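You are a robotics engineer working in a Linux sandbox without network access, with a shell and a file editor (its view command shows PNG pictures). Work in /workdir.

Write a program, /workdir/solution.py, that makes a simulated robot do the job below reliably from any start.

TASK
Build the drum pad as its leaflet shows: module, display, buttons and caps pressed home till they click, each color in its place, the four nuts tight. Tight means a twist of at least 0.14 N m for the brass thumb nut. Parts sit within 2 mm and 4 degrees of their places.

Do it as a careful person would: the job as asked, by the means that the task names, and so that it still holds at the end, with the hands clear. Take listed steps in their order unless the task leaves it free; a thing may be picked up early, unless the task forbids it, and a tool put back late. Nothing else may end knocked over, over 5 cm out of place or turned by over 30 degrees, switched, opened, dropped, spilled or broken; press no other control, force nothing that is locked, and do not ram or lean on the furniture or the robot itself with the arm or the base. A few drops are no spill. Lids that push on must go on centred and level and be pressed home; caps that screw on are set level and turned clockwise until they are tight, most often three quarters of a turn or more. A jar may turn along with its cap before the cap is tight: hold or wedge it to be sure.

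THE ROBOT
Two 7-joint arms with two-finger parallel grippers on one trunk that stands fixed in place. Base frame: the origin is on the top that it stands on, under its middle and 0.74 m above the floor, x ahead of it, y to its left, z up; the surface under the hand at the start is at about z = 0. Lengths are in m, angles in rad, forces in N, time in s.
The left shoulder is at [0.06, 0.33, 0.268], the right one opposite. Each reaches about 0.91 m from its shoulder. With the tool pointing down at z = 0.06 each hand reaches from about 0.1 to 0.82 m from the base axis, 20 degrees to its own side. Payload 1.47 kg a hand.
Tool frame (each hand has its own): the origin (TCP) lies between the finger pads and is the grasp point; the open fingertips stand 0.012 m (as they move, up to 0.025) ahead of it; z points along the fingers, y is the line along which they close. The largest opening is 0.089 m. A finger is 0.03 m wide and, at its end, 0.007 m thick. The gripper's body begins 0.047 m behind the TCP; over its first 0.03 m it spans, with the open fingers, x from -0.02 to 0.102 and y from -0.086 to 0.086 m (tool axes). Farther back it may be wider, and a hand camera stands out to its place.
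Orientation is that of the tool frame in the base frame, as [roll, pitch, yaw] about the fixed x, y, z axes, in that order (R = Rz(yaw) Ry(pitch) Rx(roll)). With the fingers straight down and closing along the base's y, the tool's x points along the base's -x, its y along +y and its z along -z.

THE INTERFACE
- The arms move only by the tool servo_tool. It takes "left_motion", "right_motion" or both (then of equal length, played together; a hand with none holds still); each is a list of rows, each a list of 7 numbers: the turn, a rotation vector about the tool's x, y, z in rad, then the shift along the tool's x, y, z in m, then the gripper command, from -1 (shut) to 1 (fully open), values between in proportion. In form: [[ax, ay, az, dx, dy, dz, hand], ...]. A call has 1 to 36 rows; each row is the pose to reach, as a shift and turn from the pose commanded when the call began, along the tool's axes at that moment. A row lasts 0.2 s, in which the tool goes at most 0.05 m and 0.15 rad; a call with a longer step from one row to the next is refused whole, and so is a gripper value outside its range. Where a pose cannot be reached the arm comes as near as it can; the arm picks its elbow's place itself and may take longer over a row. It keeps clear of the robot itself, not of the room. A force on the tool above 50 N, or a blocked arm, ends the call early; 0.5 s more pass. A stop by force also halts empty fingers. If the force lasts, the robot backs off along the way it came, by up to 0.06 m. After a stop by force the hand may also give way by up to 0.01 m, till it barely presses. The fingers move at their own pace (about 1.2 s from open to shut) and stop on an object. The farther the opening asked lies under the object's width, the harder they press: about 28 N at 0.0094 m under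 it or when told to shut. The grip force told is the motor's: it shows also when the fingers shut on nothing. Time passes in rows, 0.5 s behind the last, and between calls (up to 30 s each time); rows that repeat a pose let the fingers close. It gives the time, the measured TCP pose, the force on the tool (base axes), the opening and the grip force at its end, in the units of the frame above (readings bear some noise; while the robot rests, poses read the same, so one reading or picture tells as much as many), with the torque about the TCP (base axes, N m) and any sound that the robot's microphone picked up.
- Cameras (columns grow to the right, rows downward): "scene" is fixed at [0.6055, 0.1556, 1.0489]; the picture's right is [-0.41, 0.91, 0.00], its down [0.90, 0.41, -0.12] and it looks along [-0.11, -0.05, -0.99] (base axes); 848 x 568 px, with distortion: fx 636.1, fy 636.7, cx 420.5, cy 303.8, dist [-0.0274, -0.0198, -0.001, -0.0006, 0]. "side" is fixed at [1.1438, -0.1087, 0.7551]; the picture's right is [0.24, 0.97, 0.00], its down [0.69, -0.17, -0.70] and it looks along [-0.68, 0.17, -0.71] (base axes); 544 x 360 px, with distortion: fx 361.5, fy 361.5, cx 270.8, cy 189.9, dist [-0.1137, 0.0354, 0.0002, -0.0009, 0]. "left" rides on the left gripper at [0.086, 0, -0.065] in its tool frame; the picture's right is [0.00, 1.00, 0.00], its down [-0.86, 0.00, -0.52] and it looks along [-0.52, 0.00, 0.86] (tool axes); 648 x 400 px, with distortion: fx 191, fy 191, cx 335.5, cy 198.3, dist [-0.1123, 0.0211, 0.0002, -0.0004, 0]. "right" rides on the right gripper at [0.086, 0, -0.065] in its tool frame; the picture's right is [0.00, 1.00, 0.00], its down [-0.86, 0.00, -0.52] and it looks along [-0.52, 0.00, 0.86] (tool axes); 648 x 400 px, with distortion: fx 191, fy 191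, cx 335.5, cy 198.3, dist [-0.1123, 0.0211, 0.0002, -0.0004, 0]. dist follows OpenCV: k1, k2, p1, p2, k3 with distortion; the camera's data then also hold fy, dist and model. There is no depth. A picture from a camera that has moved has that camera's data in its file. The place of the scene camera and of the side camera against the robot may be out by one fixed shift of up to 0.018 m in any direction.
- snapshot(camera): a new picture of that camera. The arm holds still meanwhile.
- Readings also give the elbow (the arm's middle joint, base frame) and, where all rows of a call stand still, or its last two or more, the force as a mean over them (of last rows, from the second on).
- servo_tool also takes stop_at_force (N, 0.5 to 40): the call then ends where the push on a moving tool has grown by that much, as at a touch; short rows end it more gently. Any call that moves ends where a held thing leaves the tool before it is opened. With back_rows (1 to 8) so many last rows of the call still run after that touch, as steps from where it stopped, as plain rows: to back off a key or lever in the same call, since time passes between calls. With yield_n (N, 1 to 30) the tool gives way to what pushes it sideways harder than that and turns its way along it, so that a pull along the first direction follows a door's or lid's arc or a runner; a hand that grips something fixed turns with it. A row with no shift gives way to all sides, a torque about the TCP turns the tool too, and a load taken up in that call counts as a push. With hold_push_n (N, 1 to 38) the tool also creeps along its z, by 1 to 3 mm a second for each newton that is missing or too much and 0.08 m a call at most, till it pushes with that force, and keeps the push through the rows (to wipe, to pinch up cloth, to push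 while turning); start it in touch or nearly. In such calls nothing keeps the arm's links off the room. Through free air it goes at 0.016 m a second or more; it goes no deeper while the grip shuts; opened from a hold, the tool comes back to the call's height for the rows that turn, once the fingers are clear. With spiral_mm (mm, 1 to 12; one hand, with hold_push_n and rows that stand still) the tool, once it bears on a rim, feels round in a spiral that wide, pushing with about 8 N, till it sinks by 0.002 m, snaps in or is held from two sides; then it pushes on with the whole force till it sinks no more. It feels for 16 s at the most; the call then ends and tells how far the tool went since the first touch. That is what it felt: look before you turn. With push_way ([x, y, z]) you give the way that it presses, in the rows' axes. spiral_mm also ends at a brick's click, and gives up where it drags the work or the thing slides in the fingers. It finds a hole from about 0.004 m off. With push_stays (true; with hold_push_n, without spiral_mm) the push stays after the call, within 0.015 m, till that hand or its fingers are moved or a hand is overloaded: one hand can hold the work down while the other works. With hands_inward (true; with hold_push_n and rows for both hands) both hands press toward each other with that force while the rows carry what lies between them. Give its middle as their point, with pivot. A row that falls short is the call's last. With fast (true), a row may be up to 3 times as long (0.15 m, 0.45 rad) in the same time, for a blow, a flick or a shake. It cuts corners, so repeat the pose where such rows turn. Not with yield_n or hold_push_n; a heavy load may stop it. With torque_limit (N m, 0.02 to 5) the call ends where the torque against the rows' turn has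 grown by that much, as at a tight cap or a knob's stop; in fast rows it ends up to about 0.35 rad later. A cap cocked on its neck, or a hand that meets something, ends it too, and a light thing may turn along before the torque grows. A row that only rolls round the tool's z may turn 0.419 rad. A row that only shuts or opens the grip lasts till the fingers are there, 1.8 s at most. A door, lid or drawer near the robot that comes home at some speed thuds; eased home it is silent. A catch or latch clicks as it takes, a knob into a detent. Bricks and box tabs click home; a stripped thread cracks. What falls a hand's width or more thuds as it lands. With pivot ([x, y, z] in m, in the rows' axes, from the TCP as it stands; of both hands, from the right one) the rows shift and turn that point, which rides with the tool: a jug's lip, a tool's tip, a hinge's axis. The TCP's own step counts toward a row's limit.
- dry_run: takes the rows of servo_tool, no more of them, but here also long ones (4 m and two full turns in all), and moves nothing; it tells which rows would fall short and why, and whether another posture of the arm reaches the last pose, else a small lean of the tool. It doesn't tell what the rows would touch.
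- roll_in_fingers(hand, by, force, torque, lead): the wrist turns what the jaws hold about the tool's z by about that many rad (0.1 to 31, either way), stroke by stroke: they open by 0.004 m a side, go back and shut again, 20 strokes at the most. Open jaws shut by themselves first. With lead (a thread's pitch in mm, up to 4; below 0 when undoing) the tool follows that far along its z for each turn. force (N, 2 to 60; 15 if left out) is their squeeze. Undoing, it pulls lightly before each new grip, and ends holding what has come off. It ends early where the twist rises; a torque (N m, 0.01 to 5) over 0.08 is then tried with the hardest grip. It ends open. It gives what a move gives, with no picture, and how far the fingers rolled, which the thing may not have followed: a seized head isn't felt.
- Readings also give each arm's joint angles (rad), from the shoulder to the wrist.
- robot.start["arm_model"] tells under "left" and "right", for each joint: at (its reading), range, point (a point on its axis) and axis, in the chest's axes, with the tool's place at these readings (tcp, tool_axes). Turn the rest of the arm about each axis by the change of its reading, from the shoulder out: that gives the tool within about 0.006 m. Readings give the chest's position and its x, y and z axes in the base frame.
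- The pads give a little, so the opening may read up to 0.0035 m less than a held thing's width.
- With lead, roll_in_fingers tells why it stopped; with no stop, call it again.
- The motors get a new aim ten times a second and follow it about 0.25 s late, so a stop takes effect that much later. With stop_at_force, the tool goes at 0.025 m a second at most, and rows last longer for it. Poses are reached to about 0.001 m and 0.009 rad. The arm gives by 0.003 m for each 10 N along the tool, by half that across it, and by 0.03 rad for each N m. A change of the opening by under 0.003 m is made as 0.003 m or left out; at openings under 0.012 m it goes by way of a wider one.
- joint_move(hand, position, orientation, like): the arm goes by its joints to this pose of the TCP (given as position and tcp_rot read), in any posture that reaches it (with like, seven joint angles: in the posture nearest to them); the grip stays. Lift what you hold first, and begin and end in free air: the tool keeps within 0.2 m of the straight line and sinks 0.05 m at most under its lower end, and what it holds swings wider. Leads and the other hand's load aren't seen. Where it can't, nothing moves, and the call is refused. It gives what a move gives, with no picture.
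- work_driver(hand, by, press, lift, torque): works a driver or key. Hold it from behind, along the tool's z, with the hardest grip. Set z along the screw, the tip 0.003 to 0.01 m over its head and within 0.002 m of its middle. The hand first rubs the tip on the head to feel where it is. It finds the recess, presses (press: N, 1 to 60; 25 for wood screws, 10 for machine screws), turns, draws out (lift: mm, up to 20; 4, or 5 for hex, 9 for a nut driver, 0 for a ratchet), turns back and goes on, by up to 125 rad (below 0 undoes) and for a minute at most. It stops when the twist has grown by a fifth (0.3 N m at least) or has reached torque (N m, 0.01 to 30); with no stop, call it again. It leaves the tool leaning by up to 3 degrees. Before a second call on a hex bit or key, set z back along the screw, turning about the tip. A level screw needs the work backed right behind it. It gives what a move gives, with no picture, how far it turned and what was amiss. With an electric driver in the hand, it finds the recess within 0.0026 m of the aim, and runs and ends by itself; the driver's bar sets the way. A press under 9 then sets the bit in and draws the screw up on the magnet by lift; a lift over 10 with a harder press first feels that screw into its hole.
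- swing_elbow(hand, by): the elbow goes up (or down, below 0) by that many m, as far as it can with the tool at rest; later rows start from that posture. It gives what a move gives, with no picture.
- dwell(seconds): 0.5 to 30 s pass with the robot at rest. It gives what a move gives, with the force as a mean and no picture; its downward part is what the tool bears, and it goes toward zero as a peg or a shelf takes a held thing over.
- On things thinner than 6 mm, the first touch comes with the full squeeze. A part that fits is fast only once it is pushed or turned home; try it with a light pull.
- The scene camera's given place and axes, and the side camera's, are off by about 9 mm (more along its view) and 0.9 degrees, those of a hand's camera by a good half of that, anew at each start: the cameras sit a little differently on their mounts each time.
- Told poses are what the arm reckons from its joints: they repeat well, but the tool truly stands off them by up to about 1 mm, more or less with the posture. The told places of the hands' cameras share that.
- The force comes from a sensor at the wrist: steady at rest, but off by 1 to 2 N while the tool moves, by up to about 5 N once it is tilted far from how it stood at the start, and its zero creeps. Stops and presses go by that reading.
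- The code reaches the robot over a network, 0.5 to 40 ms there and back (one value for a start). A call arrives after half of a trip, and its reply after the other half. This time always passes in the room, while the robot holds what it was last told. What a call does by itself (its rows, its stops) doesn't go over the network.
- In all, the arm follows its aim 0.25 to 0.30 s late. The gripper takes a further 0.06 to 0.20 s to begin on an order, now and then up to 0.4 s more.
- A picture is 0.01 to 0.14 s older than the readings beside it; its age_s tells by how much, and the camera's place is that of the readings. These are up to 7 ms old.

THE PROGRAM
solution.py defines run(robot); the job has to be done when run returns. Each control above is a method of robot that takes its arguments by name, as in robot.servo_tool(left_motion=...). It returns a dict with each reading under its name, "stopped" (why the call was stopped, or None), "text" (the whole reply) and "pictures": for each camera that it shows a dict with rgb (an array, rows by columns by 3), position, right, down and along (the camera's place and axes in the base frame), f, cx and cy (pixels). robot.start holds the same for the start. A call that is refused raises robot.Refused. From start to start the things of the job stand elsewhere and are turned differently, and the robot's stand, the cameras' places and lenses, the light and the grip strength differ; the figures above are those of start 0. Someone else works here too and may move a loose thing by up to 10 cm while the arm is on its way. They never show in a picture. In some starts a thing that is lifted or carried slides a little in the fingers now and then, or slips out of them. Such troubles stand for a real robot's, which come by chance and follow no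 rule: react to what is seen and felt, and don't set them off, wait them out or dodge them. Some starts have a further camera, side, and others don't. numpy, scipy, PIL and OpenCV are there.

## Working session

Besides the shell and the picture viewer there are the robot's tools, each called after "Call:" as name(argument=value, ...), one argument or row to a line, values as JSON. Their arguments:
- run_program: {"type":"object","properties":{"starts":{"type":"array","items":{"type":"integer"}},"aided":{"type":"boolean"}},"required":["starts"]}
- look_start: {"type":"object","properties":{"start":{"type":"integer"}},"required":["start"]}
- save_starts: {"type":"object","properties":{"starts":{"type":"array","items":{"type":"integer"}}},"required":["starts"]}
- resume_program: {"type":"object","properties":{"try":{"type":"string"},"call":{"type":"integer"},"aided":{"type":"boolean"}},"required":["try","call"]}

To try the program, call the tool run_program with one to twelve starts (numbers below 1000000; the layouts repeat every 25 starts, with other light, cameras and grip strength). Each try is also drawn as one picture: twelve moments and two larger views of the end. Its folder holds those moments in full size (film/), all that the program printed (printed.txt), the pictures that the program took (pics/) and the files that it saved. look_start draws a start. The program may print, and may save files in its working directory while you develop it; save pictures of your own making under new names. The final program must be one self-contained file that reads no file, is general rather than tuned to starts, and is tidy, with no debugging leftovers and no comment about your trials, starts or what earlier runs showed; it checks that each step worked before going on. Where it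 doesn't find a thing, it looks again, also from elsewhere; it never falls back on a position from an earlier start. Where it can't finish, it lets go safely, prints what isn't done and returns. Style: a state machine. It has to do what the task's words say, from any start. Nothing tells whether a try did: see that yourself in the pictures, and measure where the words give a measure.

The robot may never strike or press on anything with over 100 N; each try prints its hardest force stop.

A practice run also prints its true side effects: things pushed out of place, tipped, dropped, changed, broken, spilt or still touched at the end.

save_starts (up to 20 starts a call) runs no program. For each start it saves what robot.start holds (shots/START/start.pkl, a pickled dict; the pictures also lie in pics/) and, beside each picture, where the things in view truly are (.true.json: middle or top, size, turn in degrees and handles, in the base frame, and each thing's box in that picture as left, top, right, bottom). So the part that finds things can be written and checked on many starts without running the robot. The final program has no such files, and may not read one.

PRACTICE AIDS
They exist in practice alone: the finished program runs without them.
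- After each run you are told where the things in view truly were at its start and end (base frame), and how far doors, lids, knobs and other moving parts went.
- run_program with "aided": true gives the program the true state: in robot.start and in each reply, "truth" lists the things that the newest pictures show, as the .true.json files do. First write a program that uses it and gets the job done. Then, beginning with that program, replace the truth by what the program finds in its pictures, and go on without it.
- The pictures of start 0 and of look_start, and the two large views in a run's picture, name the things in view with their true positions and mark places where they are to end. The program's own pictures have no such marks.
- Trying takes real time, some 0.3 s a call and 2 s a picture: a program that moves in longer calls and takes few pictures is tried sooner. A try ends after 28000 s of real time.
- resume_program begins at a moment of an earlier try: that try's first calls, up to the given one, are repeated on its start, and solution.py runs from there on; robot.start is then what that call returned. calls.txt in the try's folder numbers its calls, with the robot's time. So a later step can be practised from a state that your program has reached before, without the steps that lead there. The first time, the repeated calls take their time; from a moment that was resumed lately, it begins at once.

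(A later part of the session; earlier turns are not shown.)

```bash
cd /workdir && cat src/g_plan.py
```

```text
# ------------------------------------------------------------------------------------------------
# Planning
# ------------------------------------------------------------------------------------------------

HOVER = 0.05
CEILING = 0.075
GAP = 4 * MM
GRAZING = 30
LEANS = np.array([-15, 70]) * DEG
BOWL = np.vstack([ring(0, 0, -60 * np.cos(a), 60 * np.sin(a), 8)[:, :3] for a in (0.3, 0.8, 1.4)])


def hand_room(relief, tools, opening):
    """For each pose, by how many mm the hand keeps clear of what's beside it; 0 if it doesn't."""
    room, skin = np.zeros(len(tools)), hand_skin(round(opening, 3))
    for first in range(0, len(tools), 200):
        left = np.arange(first, min(first + 200, len(tools)))
        points = tools[left](skin)
        for margin in (2, 3, 5, 8, 12):
            clear = (points[..., 2] - relief.widened(margin)(points) > 1.2 * MM).all(1)
            left, points = left[clear], points[clear]
            room[left] = margin
    return room


def cramped(room):
    """The cost of having so little room."""
    return np.where(room > 0, 12 / np.maximum(room, 1) ** 2, np.inf)


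class Planner:
    """Finds paths, viewpoints and grasps that are in reach and clear of what's on the bench."""

    def __init__(self, bench, arms):
        self.bench, self.arms = bench, arms
        for arm in arms:
            arm.leaflet_top = bench.leaflet(line(LEAFLET[2], LEAFLET[3], 40)[:, :3])

    def strain(self, arm, tools, relief):
        """A cost for each pose: low in a comfortable posture, endless if the arm can't be there."""
        if not len(tools):
            return np.zeros(0)
        joints, easy = arm.postures(tools)
        _, points, axes = arm.forward(joints)
        other, = (a for a in self.arms if a is not arm)
        gap = arm.gap(joints)
        wrist = np.stack([points[:, 5] + 0.025 * axes[:, 5], points[:, 5] - 0.025 * axes[:, 5],
                          points[:, 6], points[:, 6] - 0.09 * tools.R[:, :, 2],
                          0.7 * points[:, 5] + 0.3 * points[:, 3]], 1)
        hand = tools(np.vstack([box_points(*box, 0.05) for box in hand_boxes(0.06)[4:]]))
        clear = np.min([apart(hand, column).min(1) for column in (arm.shoulder, other.shoulder)]
                       + [apart(wrist, column).min(1) - size for column, size in (
                           (other.shoulder, 0.075), (other.home.p, 0.08), (np.zeros(3), 0.005))], 0)
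        wrist = wrist[:, :, None] + BOWL
        easy &= (wrist[..., 2] > relief.widened(12)(wrist)).all((1, 2))
        easy &= (gap > -6 * MM) & (clear > 0.105)
        cost = (GRAZING * ramp(gap, 0.025, 0) ** 2 + 45 * ramp(gap, 0, -6 * MM)
                + 4 * ramp(clear, 0.16, 0.1)
                + ramp(joints[:, 3], 0.9, 0.4) + ramp(joints[:, 3], 2.7, 3.1)
                + ramp(joints[:, 5], 0.7, 0.3) + ramp(np.abs(joints[:, [4, 6]]).max(1), 2.5, 3)
                + 0.08 * np.abs(joints - arm.joints)[:, [0, 4, 6]].sum(1)
                + 0.4 * np.abs(joints[:, 4]))
        return np.where(easy, cost, np.inf)

    def access(self, arm, tools, relief, cost):
        """The cost with the strain added of coming down to each pose from above."""
        cost, possible = np.array(cost, float), np.isfinite(cost)
        cost[possible] += np.maximum(*(self.strain(arm, tools[possible].raised(by), relief)
                                       for by in (0, HOVER)))
        return cost

    def route(self, arm, goal, load):
        """A path round the shoulder from above the arm's aim to above goal, over everything."""
        relief = self.bench.obstacles()
        openings = np.linspace(arm.opening, arm.grip, 3)
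        skin = np.vstack([load] + [hand_skin(round(opening, 3)) for opening in openings])
        routes = []
        for ease in (0, 0.4, 1):
            tools = arm.arc(goal, ease)
            points = tools(skin)
            lowest = np.maximum(relief.widened(12)(points) + 0.015, CEILING)
            rises = (lowest - points[..., 2]).max(1)
            rises[[0, -1]] = np.maximum(rises[[0, -1]], 0)
            tools = tools.raised(upper_hull(tools.p[:, 2] + rises) - tools.p[:, 2])
            routes.append(((self.strain(arm, tools, relief)[1:-1] > GRAZING).sum(), tools))
            if not routes[-1][0]:
                break
        return list(min(routes, key=lambda route: route[0])[1])

    def viewpoint(self, arm, point, height, yaw=None, side=None, unlike=()):
        """A tool pose with the camera at height and point in the free part of its picture.

        It is turned toward yaw, looks from the direction side, or differs from the views unlike.
        """
        slants = np.array([(0, 0.25), (15, 0.1), (0, 0.7), (30, -0.1), (35, -0.5), (45, -0.8)])
        yaws, kinds = combinations(arm.azimuth(point) + np.arange(-170, 171, 20) * DEG, range(6))
        lean, ahead = slants[kinds].T
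        rays = UP + ahead[:, None] * level(yaws)
        axes = pointing(yaws, lean * DEG)
        tools = Poses(point + rays * (height - point[2]) - axes @ MOUNT.p, axes)
        relief = self.bench.obstacles()
        cost = 2 * cramped(hand_room(relief, tools.raised(-0.015), FULL_OPENING))
        if yaw is not None:
            cost += 0.5 * kinds + 4 * np.abs(wrap(yaws - yaw))
        if side is not None:
            cost += 6 * np.linalg.norm(unit(rays) - unit(UP + side), axis=1)
        for other in unlike:
            cost += 3 * ramp(np.linalg.norm(unit(rays) - unit(other - point), axis=1), 0.75, 0)
        cost += self.strain(arm, tools, relief)
        return tools[cost.argmin()] if np.isfinite(cost.min()) else None

    def carry(self, thing, seat, grasps, costs, opening, keyed=True, but=None):
        """The best plan to take what is at pose thing by one of the grasps and bring it to seat."""
        picks, puts = (Poses.of(*(pose * grasp for grasp in grasps)) for pose in (thing, seat))
        relief, plans = self.bench.obstacles(but), []
        rooms = [cramped(hand_room(relief, tools, opening)) if but else np.zeros(len(grasps))
                 for tools in (picks, puts)]
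        for arm in self.arms:
            take, put = (self.access(arm, tools, relief, room + costs)
                         for tools, room in zip((picks, puts), rooms))
            before, after = arm.polar(picks)[2], arm.polar(puts)[2]
            cost = take[:, None] + put + 0.1 * np.abs(before[:, None] - after) + 0.3 * np.abs(after)
            if keyed:
                cost[~np.eye(len(grasps), dtype=bool)] = np.inf
            first, second = np.unravel_index(cost.argmin(), cost.shape)
            plans.append(Plan(arm, picks[first], puts[second], opening, cost.min(), True))
        return cheapest(plans)

    def for_panel(self, name, goal):
        """The board is held by its chip, the plate by the web between two of its holes."""
        if name == "board":
            opening, quarters = 0.02 + 2 * GAP, np.arange(4)
            chip = (0, 0.016, 0.003 + tip_lead(0.02))
            grasps = [Pose(chip, pointing(k * np.pi / 2)) for k in quarters]
            costs = 0.3 * (quarters % 2)
        else:
            opening, grasps, costs = 0.024 + 2 * GAP, [], [0, 1, 1, 1]
            for side, lean in ((-1, -16), (1, -16), (-1, 18), (1, 18)):
                axes = pointing(side * np.pi / 2, lean * DEG)
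                corner = np.array([0, -8 - 4.5 * side / np.tan(2 * lean * DEG), -4.5]) * MM
                tip = (-np.sign(lean) * PAD, 0, tip_lead(0.024))
                grasps.append(Pose(corner - axes @ tip, axes))
        return self.carry(self.bench.panels[name], goal, grasps, np.array(costs), opening)

    @staticmethod
    def fitting_grasps(kind):
        fit, shape = FITS[kind], SHAPES[kind]
        yaws = (0, np.pi) if kind == "module" else np.arange(0, 360, 15) * DEG
        place = UP * (fit.tips - shape.height / 2 + tip_lead(fit.neck))
        return [Pose(place, pointing(yaw)) for yaw in yaws]

    def for_part(self, part, step, moves):
        """A plan to fit the part, or else to set it down so that it is nearer to that."""
        seat, grasps = self.bench.case * step.place, self.fitting_grasps(part.kind)
        relief, puts = self.bench.obstacles(part), Poses.of(*(seat * grasp for grasp in grasps))
        opening = FITS[part.kind].neck + 2 * GAP
        room = cramped(hand_room(relief, puts, opening))
        at_seat = [self.access(arm, puts, relief, room).min() for arm in self.arms]
        plan = None
        if part.pose.tilt < 7 * DEG:
            plan = self.carry(Pose.flat(part.pose.p, part.pose.yaw), seat, grasps,
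                              np.zeros(len(grasps)), opening, bool(part.shape.box), part)
        if plan:
            plan.cost -= min(at_seat)
            if plan.cost < 5 * (1 + moves):
                return plan
        fitters = [arm for arm, cost in zip(self.arms, at_seat) if cost < min(at_seat) + 4]
        return cheapest([plan, self.staging(part, relief, fitters)])

    @staticmethod
    def moving_grasps(part):
        """Tool poses that hold the part well enough to move it, with their widths and costs."""
        fit, pose = FITS[part.kind], part.pose
        if part.kind == "module":
            ways, widths = np.vstack([pose.R.T[:2], -pose.R.T[:2]]), np.tile([0.046, fit.width], 2)
        else:
            first = unit(np.cross(UP, pose.axis) + 1e-6 * pose.R[:, 1])
            ways = np.array([turn(pose.axis * a * DEG) @ first for a in range(0, 360, 15)]
                            + [pose.axis, -pose.axis])
            widths = np.array([fit.width] * 24 + [part.shape.height] * 2)
        way, lean, along, depth = combinations(
            np.flatnonzero(np.abs(ways[:, 2]) < 0.53), np.array([-15, -8, 0, 12, 25, 40, 55]) * DEG,
            np.array([6, 0, -6, -9, -12]) * MM, np.array([3, 4.5, 6, 8, 11]) * MM)
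        down = unit(ways[:, 2:] * ways - UP)
        axes = np.stack([np.cross(ways, down), ways, down], 2)[way]
        axes = axes @ Rotation.from_rotvec(np.outer(lean, [0, 1, 0])).as_matrix()
        leads = np.array([tip_lead(width) for width in widths])[way]
        contact = np.c_[along, 0 * along, leads - depth]
        waist = pose(UP * (fit.waist - part.shape.height / 2 + fit.band / 3 * pose.axis[2]))
        held = np.where(way[:, None] < 24, waist, pose.p)
        cost = (2.5 * ramp(depth, 8 * MM, 2 * MM) ** 2 + 1.2 * (along / (12 * MM)) ** 2
                + 2 * np.abs(ways[way, 2]) + 0.5 * np.abs(lean) + 10 * (widths[way] - fit.width))
        return Poses(held - np.einsum("nij,nj->ni", axes, contact), axes), widths[way], cost

    def staging(self, part, relief, fitters):
        """A plan to stand the part upright on the mat, or else to lay it where that can be done."""
        tools, widths, cost = self.moving_grasps(part)
        for width in np.unique(widths):
            these = widths == width
            cost[these] += cramped(hand_room(relief, tools[these], width + 2 * GAP))
        costs = np.array([self.access(arm, tools, relief, cost) for arm in self.arms])
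        axis = part.pose.axis @ tools.R
        endwise = np.abs(axis[:, 1]) > 0.9
        skin, hand = part.skin, hand_skin(round(FITS[part.kind].width, 3))
        lying = {"button": 84, "module": 72}.get(part.kind, 90) * DEG
        options = []
        for tilt in (0, lying, -lying) if part.pose.tilt > 45 * DEG else (0,):
            wanted = np.where(endwise, 0, wrap(np.arctan2(axis[:, 0], -axis[:, 2]) - tilt))
            lean = np.clip(wanted, *LEANS)
            rest = np.abs(wanted - lean) / DEG / (12 if part.kind == "button" else 24)
            up = np.c_[np.sin(lean), 0 * lean, -np.cos(lean)]
            turned_up = np.einsum("nij,nj->ni", tools.R, up)
            foot = (skin @ turned_up.T).min(0) - (tools.p * turned_up).sum(1)
            drop = np.maximum(foot - (hand @ up.T).min(0) + 1.5 * MM, 0)
            extra = 20 * bool(tilt) + 25 * endwise + 3 * rest ** 2 + drop / MM + 0.5 * np.abs(lean)
            extra[(rest >= 1) | (drop >= 3 * MM) | (rest > 0) & bool(part.shape.box)] = np.inf
            options += [(cost[k] + extra[k], arm, k, tilt, lean[k], drop[k] - foot[k])
                        for arm, cost in zip(self.arms, costs)
                        for k in np.flatnonzero(np.isfinite(cost + extra))]
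        best, tried = None, set()
        for cost, arm, k, tilt, lean, height in sorted(options, key=lambda option: option[0]):
            if best and cost + 6 > best.cost:
                break
            if (arm, tilt, round(lean / 0.15)) not in tried:
                tried.add((arm, tilt, round(lean / 0.15)))
                plan = Plan(arm, tools[k], None, widths[k] + 2 * GAP, cost + 4, False)
                held = part.at(tools[k].inverse() * part.pose)
                self.find_spot(plan, held, lean, height, relief, fitters)
                best = cheapest([best, plan])
        return best

    def clearing(self, part):
        """The neighbour that is most easily taken out of the part's way, and the plan for that."""
        plans = {self.staging(other, self.bench.obstacles(other), []): other
                 for other in self.bench.loose
                 if other is not part and apart(other.pose.p, part.pose.p) < 0.055}
        plan = cheapest(plans)
        return plan and plans[plan], plan

    def set_aside(self, arm, held, opening):
        """A plan to put down the part that the arm holds at the pose held."""
        lean = np.clip(np.arctan2(held.pose.axis[0], -held.pose.axis[2]), *LEANS)
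        skin = np.vstack([held.skin, hand_skin(round(opening, 3))])
        height = -(skin @ pointing(0, lean)[2]).min()
        plan = Plan(arm, arm.aim, None, opening, 0, False)
        self.find_spot(plan, held, lean, height + 1.5 * MM, self.bench.obstacles(), [arm])
        return cheapest([plan])

    def find_spot(self, plan, held, lean, height, relief, fitters):
        """Completes a plan with a free place on the mat, where the tool stands so high over it."""
        u, v = combinations(np.arange(-0.39, 0.391, 0.03), np.arange(-0.15, 0.081, 0.025))
        spots = self.bench.mat(np.c_[u, v, 0 * u])
        patch = np.vstack([ring(0, 0, 0, r, 1 + r // 2)[:, :3] for r in (0, 12, 24, 34)])
        spots = spots[(relief.widened(8)(spots[:, None] + patch) < MAT + MM).all(1)]
        spot, yaw = combinations(range(len(spots)), np.arange(0, 360, 45) * DEG)
        room = hand_room(relief, Poses(spots[spot], pointing(yaw)).raised(0.035), 0.04)
        hemmed_in = (np.bincount(spot, room < 5, len(spots)) > 0) & bool(held.shape.box)
        spot, twist = combinations(range(len(spots)), np.arange(-165, 166, 15) * DEG)
        spots = spots[spot]
        axes = pointing(plan.arm.azimuth(spots) + twist, lean)
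        tools = Poses((spots - axes @ held.pose.p) * [1, 1, 0], axes).raised(MAT + height)
        top = axes @ held.pose.axis
        handy = [(np.abs(apart(spots, arm.shoulder) - 0.44) < 0.17)
                 & ((top[:, 2] > 0.7) | (np.abs(wrap(heading(top) - arm.azimuth(spots))) < 2.2))
                 for arm in fitters or self.arms]
        cost = (cramped(hand_room(relief, tools, plan.opening)) * 2 + 8 * ~np.any(handy, 0)
                + 4 * hemmed_in[spot] + 3 * apart(spots, plan.pick.p)
                + ramp(self.bench.mat.local(spots)[:, 1], -0.05, -0.15))
        cost = self.access(plan.arm, tools, relief, cost)
        plan.cost += cost.min(initial=np.inf)
        if np.isfinite(plan.cost):
            plan.put = tools[cost.argmin()]


class Plan:
    """An arm takes a thing at the tool pose pick, and at put fits it (final) or sets it down."""

    def __init__(self, arm, pick, put, opening, cost, final):
        self.arm, self.pick, self.put, self.opening = arm, pick, put, opening
        self.cost, self.final = cost, final


def cheapest(plans):
    return min((plan for plan in plans if plan and np.isfinite(plan.cost)),
               key=lambda plan: plan.cost, default=None)
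```

```bash
cd /workdir && cat src/h_job.py
```

```text
# ------------------------------------------------------------------------------------------------
# The job
# ------------------------------------------------------------------------------------------------

PATIENCE = 8
LOOKING = 0.056
TIGHT = 0.23
STROKE = 2.8
THREAD = 0.9 * MM
RUN_DOWN = 24
HANGING = 0.026
CLINGING = 0.85
FIRM = 32
HARDEST = 47
HOPS = (around(1.3, 6), around(2.5, 10))


class Job:
    """The state machine. Each state is a method that returns the next; None ends the job."""

    def __init__(self, robot):
        self.robot = robot
        self.arms = [Arm(robot, side) for side in ("right", "left")]
        self.arm, self.todo = self.arms[0], list(STEPS)
        self.planner = self.bench = self.scene_camera = None
        self.part = self.plan = self.held = self.place = self.seat = None
        self.width = self.turned = 0.0
        self.setbacks = self.moves = self.tries = self.states = 0

    def run(self):
        state = self.survey
        while state:
            self.states += 1
            try:
                state = state()
            except (Setback, self.robot.Refused, ValueError) as trouble:
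                print(f"Setback with {self.step}: {trouble}.")
                self.setbacks += 1
                state = self.recover if self.setbacks < PATIENCE + 6 else None
        print(f"Not done: {', '.join(map(str, self.todo))}." if self.todo else "All done.")

    @property
    def step(self):
        return self.todo[0] if self.todo else "the last move"

    # Helpers

    def travel(self, goal, opening=None):
        """Takes the working arm to goal, over everything and with what it holds."""
        arm, load, pace = self.arm, np.zeros((0, 3)), BRISK
        if self.held and self.step.kind in PANELS:
            load, pace = self.held(box_points(*PANELS[self.step.kind].blocks[0], 0.02)), STEADY
        elif self.held:
            load, pace = self.part.at(self.held).skin, CARRYING
        arm.grip = arm.grip if opening is None else opening
        direct = arm.aim.near(goal, 0.012, 0.15)
        arm.follow([goal] if direct else self.planner.route(arm, goal, load) if self.planner
                   else list(arm.arc(goal)), goal, pace)
        if self.emptied():
            raise Setback("it left the fingers")

    def emptied(self):
        """Whether the fingers have lost what they held."""
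        return self.held and self.arm.opening < self.width - 5 * MM

    def park(self):
        if not self.arm.pose.near(self.arm.home, 0.01, 0.05):
            self.travel(self.arm.home, FULL_OPENING)
            self.arm.unwind()

    def use(self, arm):
        if arm is not self.arm:
            self.park()
            self.arm = arm

    def view_from(self, pose, opening=LOOKING):
        """A list of the view from that pose; it is empty if there is no pose."""
        if pose is None:
            return []
        with contextlib.suppress(FellShort):
            self.travel(pose, opening)
        return [self.arm.look()]

    def scene_view(self):
        for arm in self.arms:
            self.use(arm)
        self.park()
        return View(self.robot.snapshot(camera="scene")["pictures"]["scene"])

    def own_panel(self):
        """The loose panel on the working arm's side, and that side of the mat."""
        return ("plate", -1) if self.arm.side == "right" else ("board", 1)

    def views_over(self, point, height, turns):
        yaws = self.arm.azimuth(point) + np.array(turns) * DEG
        return [view for yaw in yaws for view in self.view_from(
            self.planner.viewpoint(self.arm, point, height, yaw=yaw), FULL_OPENING)]

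    def views_along_mat(self, v):
        points = self.bench.mat([(self.own_panel()[1] * u, v, MAT) for u in (0.36, 0.21, 0.06)])
        return [view for point in points for view in self.views_over(point, 0.21, [0])]

    def handy(self, point):
        return min(self.arms, key=lambda arm: abs(apart(point, arm.shoulder) - 0.45))

    def find(self, views, centre, radius, lost=False, laid=None):
        """Brings the map up to date around centre. Gives the nearest part for this step there."""
        views = [self.bench.paint(view) for view in views]
        steps = [step for step in self.todo if step.kind == self.step.kind]
        found = self.bench.find_parts(views, centre, radius, self.step.colour if lost else None,
                                      steps, laid)
        self.bench.renew(found, views, centre, radius, [(s.kind, s.colour) for s in self.todo])
        return min((part for part in self.wanted() if part in found),
                   key=lambda part: apart(part.pose.p, centre), default=None)

    def wanted(self):
        return [part for part in self.bench.loose
                if (part.kind, part.colour) == (self.step.kind, self.step.colour)]

    def take(self, pose):
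        """Comes down on the thing at that pose as planned and closes the fingers on it."""
        arm, plan = self.arm, self.plan
        self.travel(plan.pick.raised(HOVER), plan.opening)
        arm.settle(plan.pick, 0.8 * MM)
        for _ in range(2):
            if not arm.lower(arm.pose.p[2] - plan.pick.p[2], 6, SLOW):
                break
        if arm.pose.p[2] > plan.pick.p[2] + 2 * MM:
            raise Setback("the fingers met something on their way down")
        arm.open_to(0)
        self.width, held = plan.opening - 2 * GAP, plan.pick.inverse() * pose
        if not -4.5 * MM < arm.opening - self.width < 1.5 * MM:
            arm.open_to(max(plan.opening, arm.opening + GAP))
            raise Setback("the fingers didn't close on it as they should")
        self.held = held.shifted(arm.pose.local(plan.pick.p) * [1, 0, 1])
        self.place = self.bench.case.inverse() * plan.put * held
        self.tries, arm.clicked = 0, False

    def height(self):
        """How far what is held stands above its seat."""
        return (self.arm.pose * self.held).p[2] - self.seat.p[2]

    def lower_in(self):
        """Lowers what is held into its seat, trying around it if need be. True if it went in.

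        A socket that brings the board up with it has found its header too.
        """
        arm, fit, panel = self.arm, FITS[self.step.kind], self.step.kind in PANELS
        home, unloaded = self.seat * self.held.inverse(), arm.force[2]
        mouth = home.p[2] + fit.mouth
        firm = fit.probe if panel or self.step.kind == "nut" else FIRM
        for hop in HOPS[self.tries]:
            goal = home.shifted(home.R @ hop)
            arm.move(goal.at_height(arm.aim.p[2]))
            if self.height() > fit.entry + 8 * MM:
                arm.lower(self.height() - fit.entry - 5 * MM, 5, SLOW)
            arm.settle(goal, angle=0.004 if panel else 0.012)
            arm.press(lambda z: firm if z < mouth else fit.probe, home.p[2] - 2 * MM)
            if self.emptied() and not arm.clicked:
                raise Setback("it left the fingers")
            if self.step.kind == "nut" and self.height() < 1.5 * MM:
                raise Setback("it doesn't meet the thread")
            if self.height() < -1.5 * MM and not (panel or arm.clicked):
                raise Setback("it has given way in the fingers")
            if arm.clicked or self.height() < fit.mouth:
                return True
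            arm.lift(max(fit.entry - self.height(), 0) + 4 * MM)
            if not panel and self.part.shape.box and unloaded - arm.force[2] > CLINGING:
                arm.lower(self.height(), 4)
                return True
        self.tries += 1
        if self.tries == len(HOPS):
            raise Setback("it doesn't go in")
        return False

    def let_go(self):
        self.held = None
        self.arm.open_to(self.width + 2 * GAP)

    def put_down(self, depth):
        """Lowers what is held by depth or till it touches, and leaves it there. Gives its pose."""
        if not self.arm.lower(depth - 7 * MM, 4, SLOW):
            self.arm.lower(7 * MM, 4)
        pose = self.arm.pose * self.held
        self.let_go()
        self.arm.lift(HOVER)
        return pose

    def done(self):
        """Leaves the step behind, with the hand clear of it."""
        self.arm.lift(0.035)
        if self.step.kind not in PANELS:
            self.bench.loose.remove(self.part)
            self.bench.fitted.append(self.part.at(self.place))
        self.todo.pop(0)
        self.setbacks = self.moves = self.states = self.turned = 0
        self.part = None
        return self.choose

    # States: finding things

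    def survey(self):
        """Finds the panels, calibrates both hands' cameras on them and maps the parts."""
        scene = self.scene_view()
        rough, panels, views = search_kit(scene), {}, [scene]
        self.bench = Bench(rough, search_leaflet(scene, rough["case"]))
        self.planner = Planner(self.bench, self.arms)
        for arm in self.arms:
            self.use(arm)
            name, side = self.own_panel()
            own = self.views_over(rough[name].p, 0.2, [70 * side, -70 * side])
            along = self.views_along_mat(-0.17)
            case = self.views_over(rough["case"]((0.05 * side, 0, 0)), 0.2, [60, -60])
            shown = [name] * len(own) + [None] * len(along) + ["case"] * len(case)
            found, misfit = calibrate(arm, own + along + case, shown, rough)
            if misfit > 0.8 or not {name, "case"} <= set(found):
                raise Setback(f"the {arm.side} camera's pictures don't agree")
            off = panels.setdefault("case", found["case"]).p - found["case"].p
            arm.bias, panels[name] = arm.bias + off, found[name].shifted(off)
            views += own + along + case
        align_scene(scene, rough, panels)
        self.bench = Bench(panels, search_leaflet(scene, panels["case"]))
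        self.planner = Planner(self.bench, self.arms)
        self.scene_camera = scene.told
        self.find(views, self.bench.case.p, 0.62)
        return self.choose

    def choose(self):
        if not self.todo or self.setbacks > PATIENCE or self.states > 90:
            return self.finish
        if self.step.kind in PANELS:
            return self.take_panel
        if self.part not in self.wanted():
            self.part = min(self.wanted(), default=None, key=lambda part: (
                not PANELS["case"].covers(self.bench.case, part.pose.p),
                part.pose.tilt - part.score))
        return self.inspect if self.part else self.search

    def search(self):
        """Looks over the whole mat again for a part that is missing."""
        scene = self.scene_view()
        scene.told = self.scene_camera
        if self.step.kind in PANELS:
            self.bench.find_again(self.step.kind, scene)
            point = self.bench.panels[self.step.kind].p
            self.use(self.handy(point))
            self.bench.measure_fallen(self.step.kind, self.views_over(point, 0.26, [60, -60]))
            return self.choose
        views = [scene]
        for arm in self.arms:
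            self.use(arm)
            views += self.views_along_mat(-0.17) + self.views_along_mat(0.02)
        if not self.find(views, self.bench.case.p, 0.62, lost=True):
            raise Setback("it is nowhere to be seen")
        return self.choose

    def inspect(self):
        """Looks at the part from two sides or more, and plans what to do with it."""
        point = self.part.pose.p
        plan = self.planner.for_part(self.part, self.step, self.moves)
        laid = self.part if self.moves and abs(self.part.pose.axis[2]) < 0.7 else None
        self.use(plan.arm if plan else self.handy(point))
        viewpoint = functools.partial(self.planner.viewpoint, self.arm)
        above = plan.pick.raised(HOVER) if plan else viewpoint(point, 0.17)
        views = self.view_from(viewpoint(point, 0.17, unlike=[above(MOUNT.p)] if above else []))
        views += self.view_from(above)
        self.bench.loose.remove(self.part)
        self.part = self.find(views, point, 0.07, lost=True, laid=laid)
        if not self.part:
            for _ in range(2):
                views += self.view_from(viewpoint(point, 0.22, unlike=[v.camera.p for v in views]))
            self.part = self.find(views[-2:], point, 0.16, lost=True)
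            return self.choose
        if self.part.lead < 0.09 and (self.part.shape.holes or self.part.pose.tilt > 45 * DEG
                                      and self.part.shape.box):
            for side in level(heading(self.part.pose.axis) + np.arange(3) * np.pi / 2):
                views += self.view_from(viewpoint(self.part.pose.p, 0.13, side=side))
            self.part = self.find(views, self.part.pose.p, 0.03, lost=True, laid=laid)
        self.plan = self.part and self.planner.for_part(self.part, self.step, self.moves)
        if self.part and not self.plan:
            self.part, self.plan = self.planner.clearing(self.part)
            plan = self.plan
        if not self.plan:
            raise Setback("there is no way to take it")
        return self.take_part if self.plan.arm is self.arm or plan is self.plan else self.choose

    # States: the board and the plate

    def take_panel(self):
        """Looks at the case from where the panel will hang over it, then takes the panel.

        One that has fallen onto the case goes back to its stand first.
        """
        name, bench = self.step.kind, self.bench
        back = bench.in_the_way(name)
        for look_at in ("case", name, None)[int(back):]:
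            goal = bench.rests[name] if back else bench.case * self.step.place
            self.plan = self.planner.for_panel(name, goal)
            if not self.plan:
                raise Setback("there is no way to take it")
            self.use(self.plan.arm)
            if look_at == "case":
                view, = self.view_from(self.plan.put.raised(HANGING), self.plan.opening)
                self.seat = bench.locate(view, "case", LOOSE) * self.step.place
            elif look_at:
                view, = self.view_from(self.plan.pick.raised(HOVER), self.plan.opening)
                bench.locate(view, name)
        self.take(bench.panels[name])
        return self.put_back if back else self.fit_panel

    def put_back(self):
        """Lays the panel that is held on its stand."""
        name, bench = self.step.kind, self.bench
        self.travel((bench.rests[name] * self.held.inverse()).raised(HOVER))
        self.put_down(HOVER + 3 * MM)
        bench.panels[name] = bench.rests[name]
        bench.update()
        return self.choose

    def fit_panel(self):
        """Hangs the panel over the case, sees how it sits in the fingers and lowers it."""
        arm, name = self.arm, self.step.kind
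        self.travel((self.seat * self.held.inverse()).raised(HANGING))
        pose, share = find_held_panel(name, arm.look(), arm.pose * self.held)
        if share < 0.45:
            raise Setback("it doesn't show as it should in the fingers")
        self.held = arm.pose.inverse() * pose
        if not self.lower_in():
            return self.fit_panel
        self.let_go()
        self.bench.mounted[name] = self.step.place
        self.bench.update()
        return self.done()

    # States: the small parts

    def take_part(self):
        pose = self.part.pose
        self.use(self.plan.arm)
        self.take(Pose.flat(pose.p, pose.yaw) if self.plan.final else pose)
        self.bench.loose.remove(self.part)
        if not self.plan.final:
            return self.set_down
        self.seat = self.bench.case * self.step.place
        centred = apart(pose.p, self.seat.p) < 2 * MM
        aligned = not self.part.shape.box or abs(wrap(pose.yaw - self.seat.yaw)) < 3 * DEG
        sunk = self.height() < FITS[self.step.kind].mouth + 2 * MM
        return self.fasten if centred and aligned and sunk else self.fit_part

    def set_down(self):
        """Puts the part on a free spot of the mat, turned as planned."""
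        self.travel(self.plan.put.raised(HOVER))
        pose = self.put_down(HOVER + MM)
        if pose.tilt < 35 * DEG:
            pose = Pose.flat(pose.p, pose.yaw).at_height(MAT + self.part.shape.height / 2)
        self.part = self.part.at(pose)
        self.bench.loose.append(self.part)
        self.moves += 1
        return self.choose

    def fit_part(self):
        """Holds the part over its seat, sees both in one picture and lowers it in."""
        arm, fit = self.arm, FITS[self.step.kind]
        self.travel((self.bench.case * self.place * self.held.inverse()).raised(0.08 - fit.foot))
        view = self.bench.paint(arm.look())
        expected, self.held = self.held, in_fingers(self.part.at(self.held), view)
        if not self.held.near(expected, 2.2 * MM, 0.3):
            raise Setback("it doesn't sit in the fingers as it should")
        view.hide(arm.pose(self.part.at(self.held).skin))
        self.bench.locate(view, spot=self.place.p + UP * (fit.entry - self.part.shape.height / 2))
        self.seat = self.bench.case * self.place
        return self.fasten if self.lower_in() else self.fit_part

    def fasten(self):
        """Leaves the part in its seat, where it counts as loose till it has clicked or is tight."""
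        self.let_go()
        self.part = self.part.at(self.seat)
        self.bench.loose.append(self.part)
        return self.screw if self.step.kind == "nut" else self.press

    def press(self):
        """Presses the part home with the shut fingers, unless it has clicked already."""
        arm = self.arm
        top = self.seat.p[2] + self.part.shape.height / 2 + tip_lead(0)
        for _ in range(2):
            if not arm.clicked:
                arm.move(Pose(self.seat.p, arm.aim.R).at_height(top + 0.01))
                arm.open_to(0)
                arm.press(lambda z: HARDEST, top - 3 * MM)
        if not arm.clicked:
            raise Setback("it doesn't click home")
        return self.done()

    def screw(self):
        """Runs the nut down stroke by stroke, till a slow stroke confirms that it is tight."""
        arm, snug = self.arm, False
        lowest = self.seat.p[2] - self.part.shape.height / 2 + 2.5 * MM + tip_lead(self.width)
        for _ in range(16):
            first = min(max(arm.twist, 1 - STROKE), STROKE) if snug else STROKE
            arm.roll_to(first)
            arm.open_to(0)
            if arm.opening < self.width - 5 * MM:
                raise Setback("it isn't on its stud")
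            stopped = arm.roll_to(*((first - 1, 0.1) if snug else [-STROKE]), torque_limit=TIGHT)
            self.turned += first - arm.twist
            sinking = THREAD * (first - arm.twist) / (2 * np.pi)
            arm.open_to(self.plan.opening)
            if stopped and snug and self.turned > RUN_DOWN:
                return self.done()
            snug = stopped and not snug
            arm.move(arm.aim.at_height(max(arm.aim.p[2] - sinking, lowest)))
        raise Setback("it doesn't get tight")

    # States: trouble and the end

    def recover(self):
        """Gets the hand clear, puts down what it still holds, or looks for what it has lost."""
        arm = self.arm
        arm.aim = arm.pose
        arm.play([arm.aim] * 2)
        lost, panel = self.emptied(), self.todo and self.step.kind in PANELS
        if lost:
            self.held = None
        arm.lift(max((0.16 if panel else 0.12) - arm.aim.p[2], 0.01))
        if self.setbacks > PATIENCE + 2 or self.setbacks > PATIENCE and not self.held:
            return self.finish
        if self.held and panel:
            return self.put_back
        if self.held:
            self.plan = self.planner.set_aside(arm, self.part.at(self.held), self.width + 2 * GAP)
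            if not self.plan:
                raise Setback("there is no room to put it down")
            return self.set_down
        self.park()
        if not self.scene_camera:
            return self.survey
        return self.search if lost or panel and self.setbacks > 1 else self.choose

    def finish(self):
        """Lowers what is still held till it touches, lets go and takes both hands away."""
        if self.held:
            self.put_down(self.arm.aim.p[2])
        for arm in self.arms:
            self.use(arm)
        self.park()


def run(robot):
    Job(robot).run()
```

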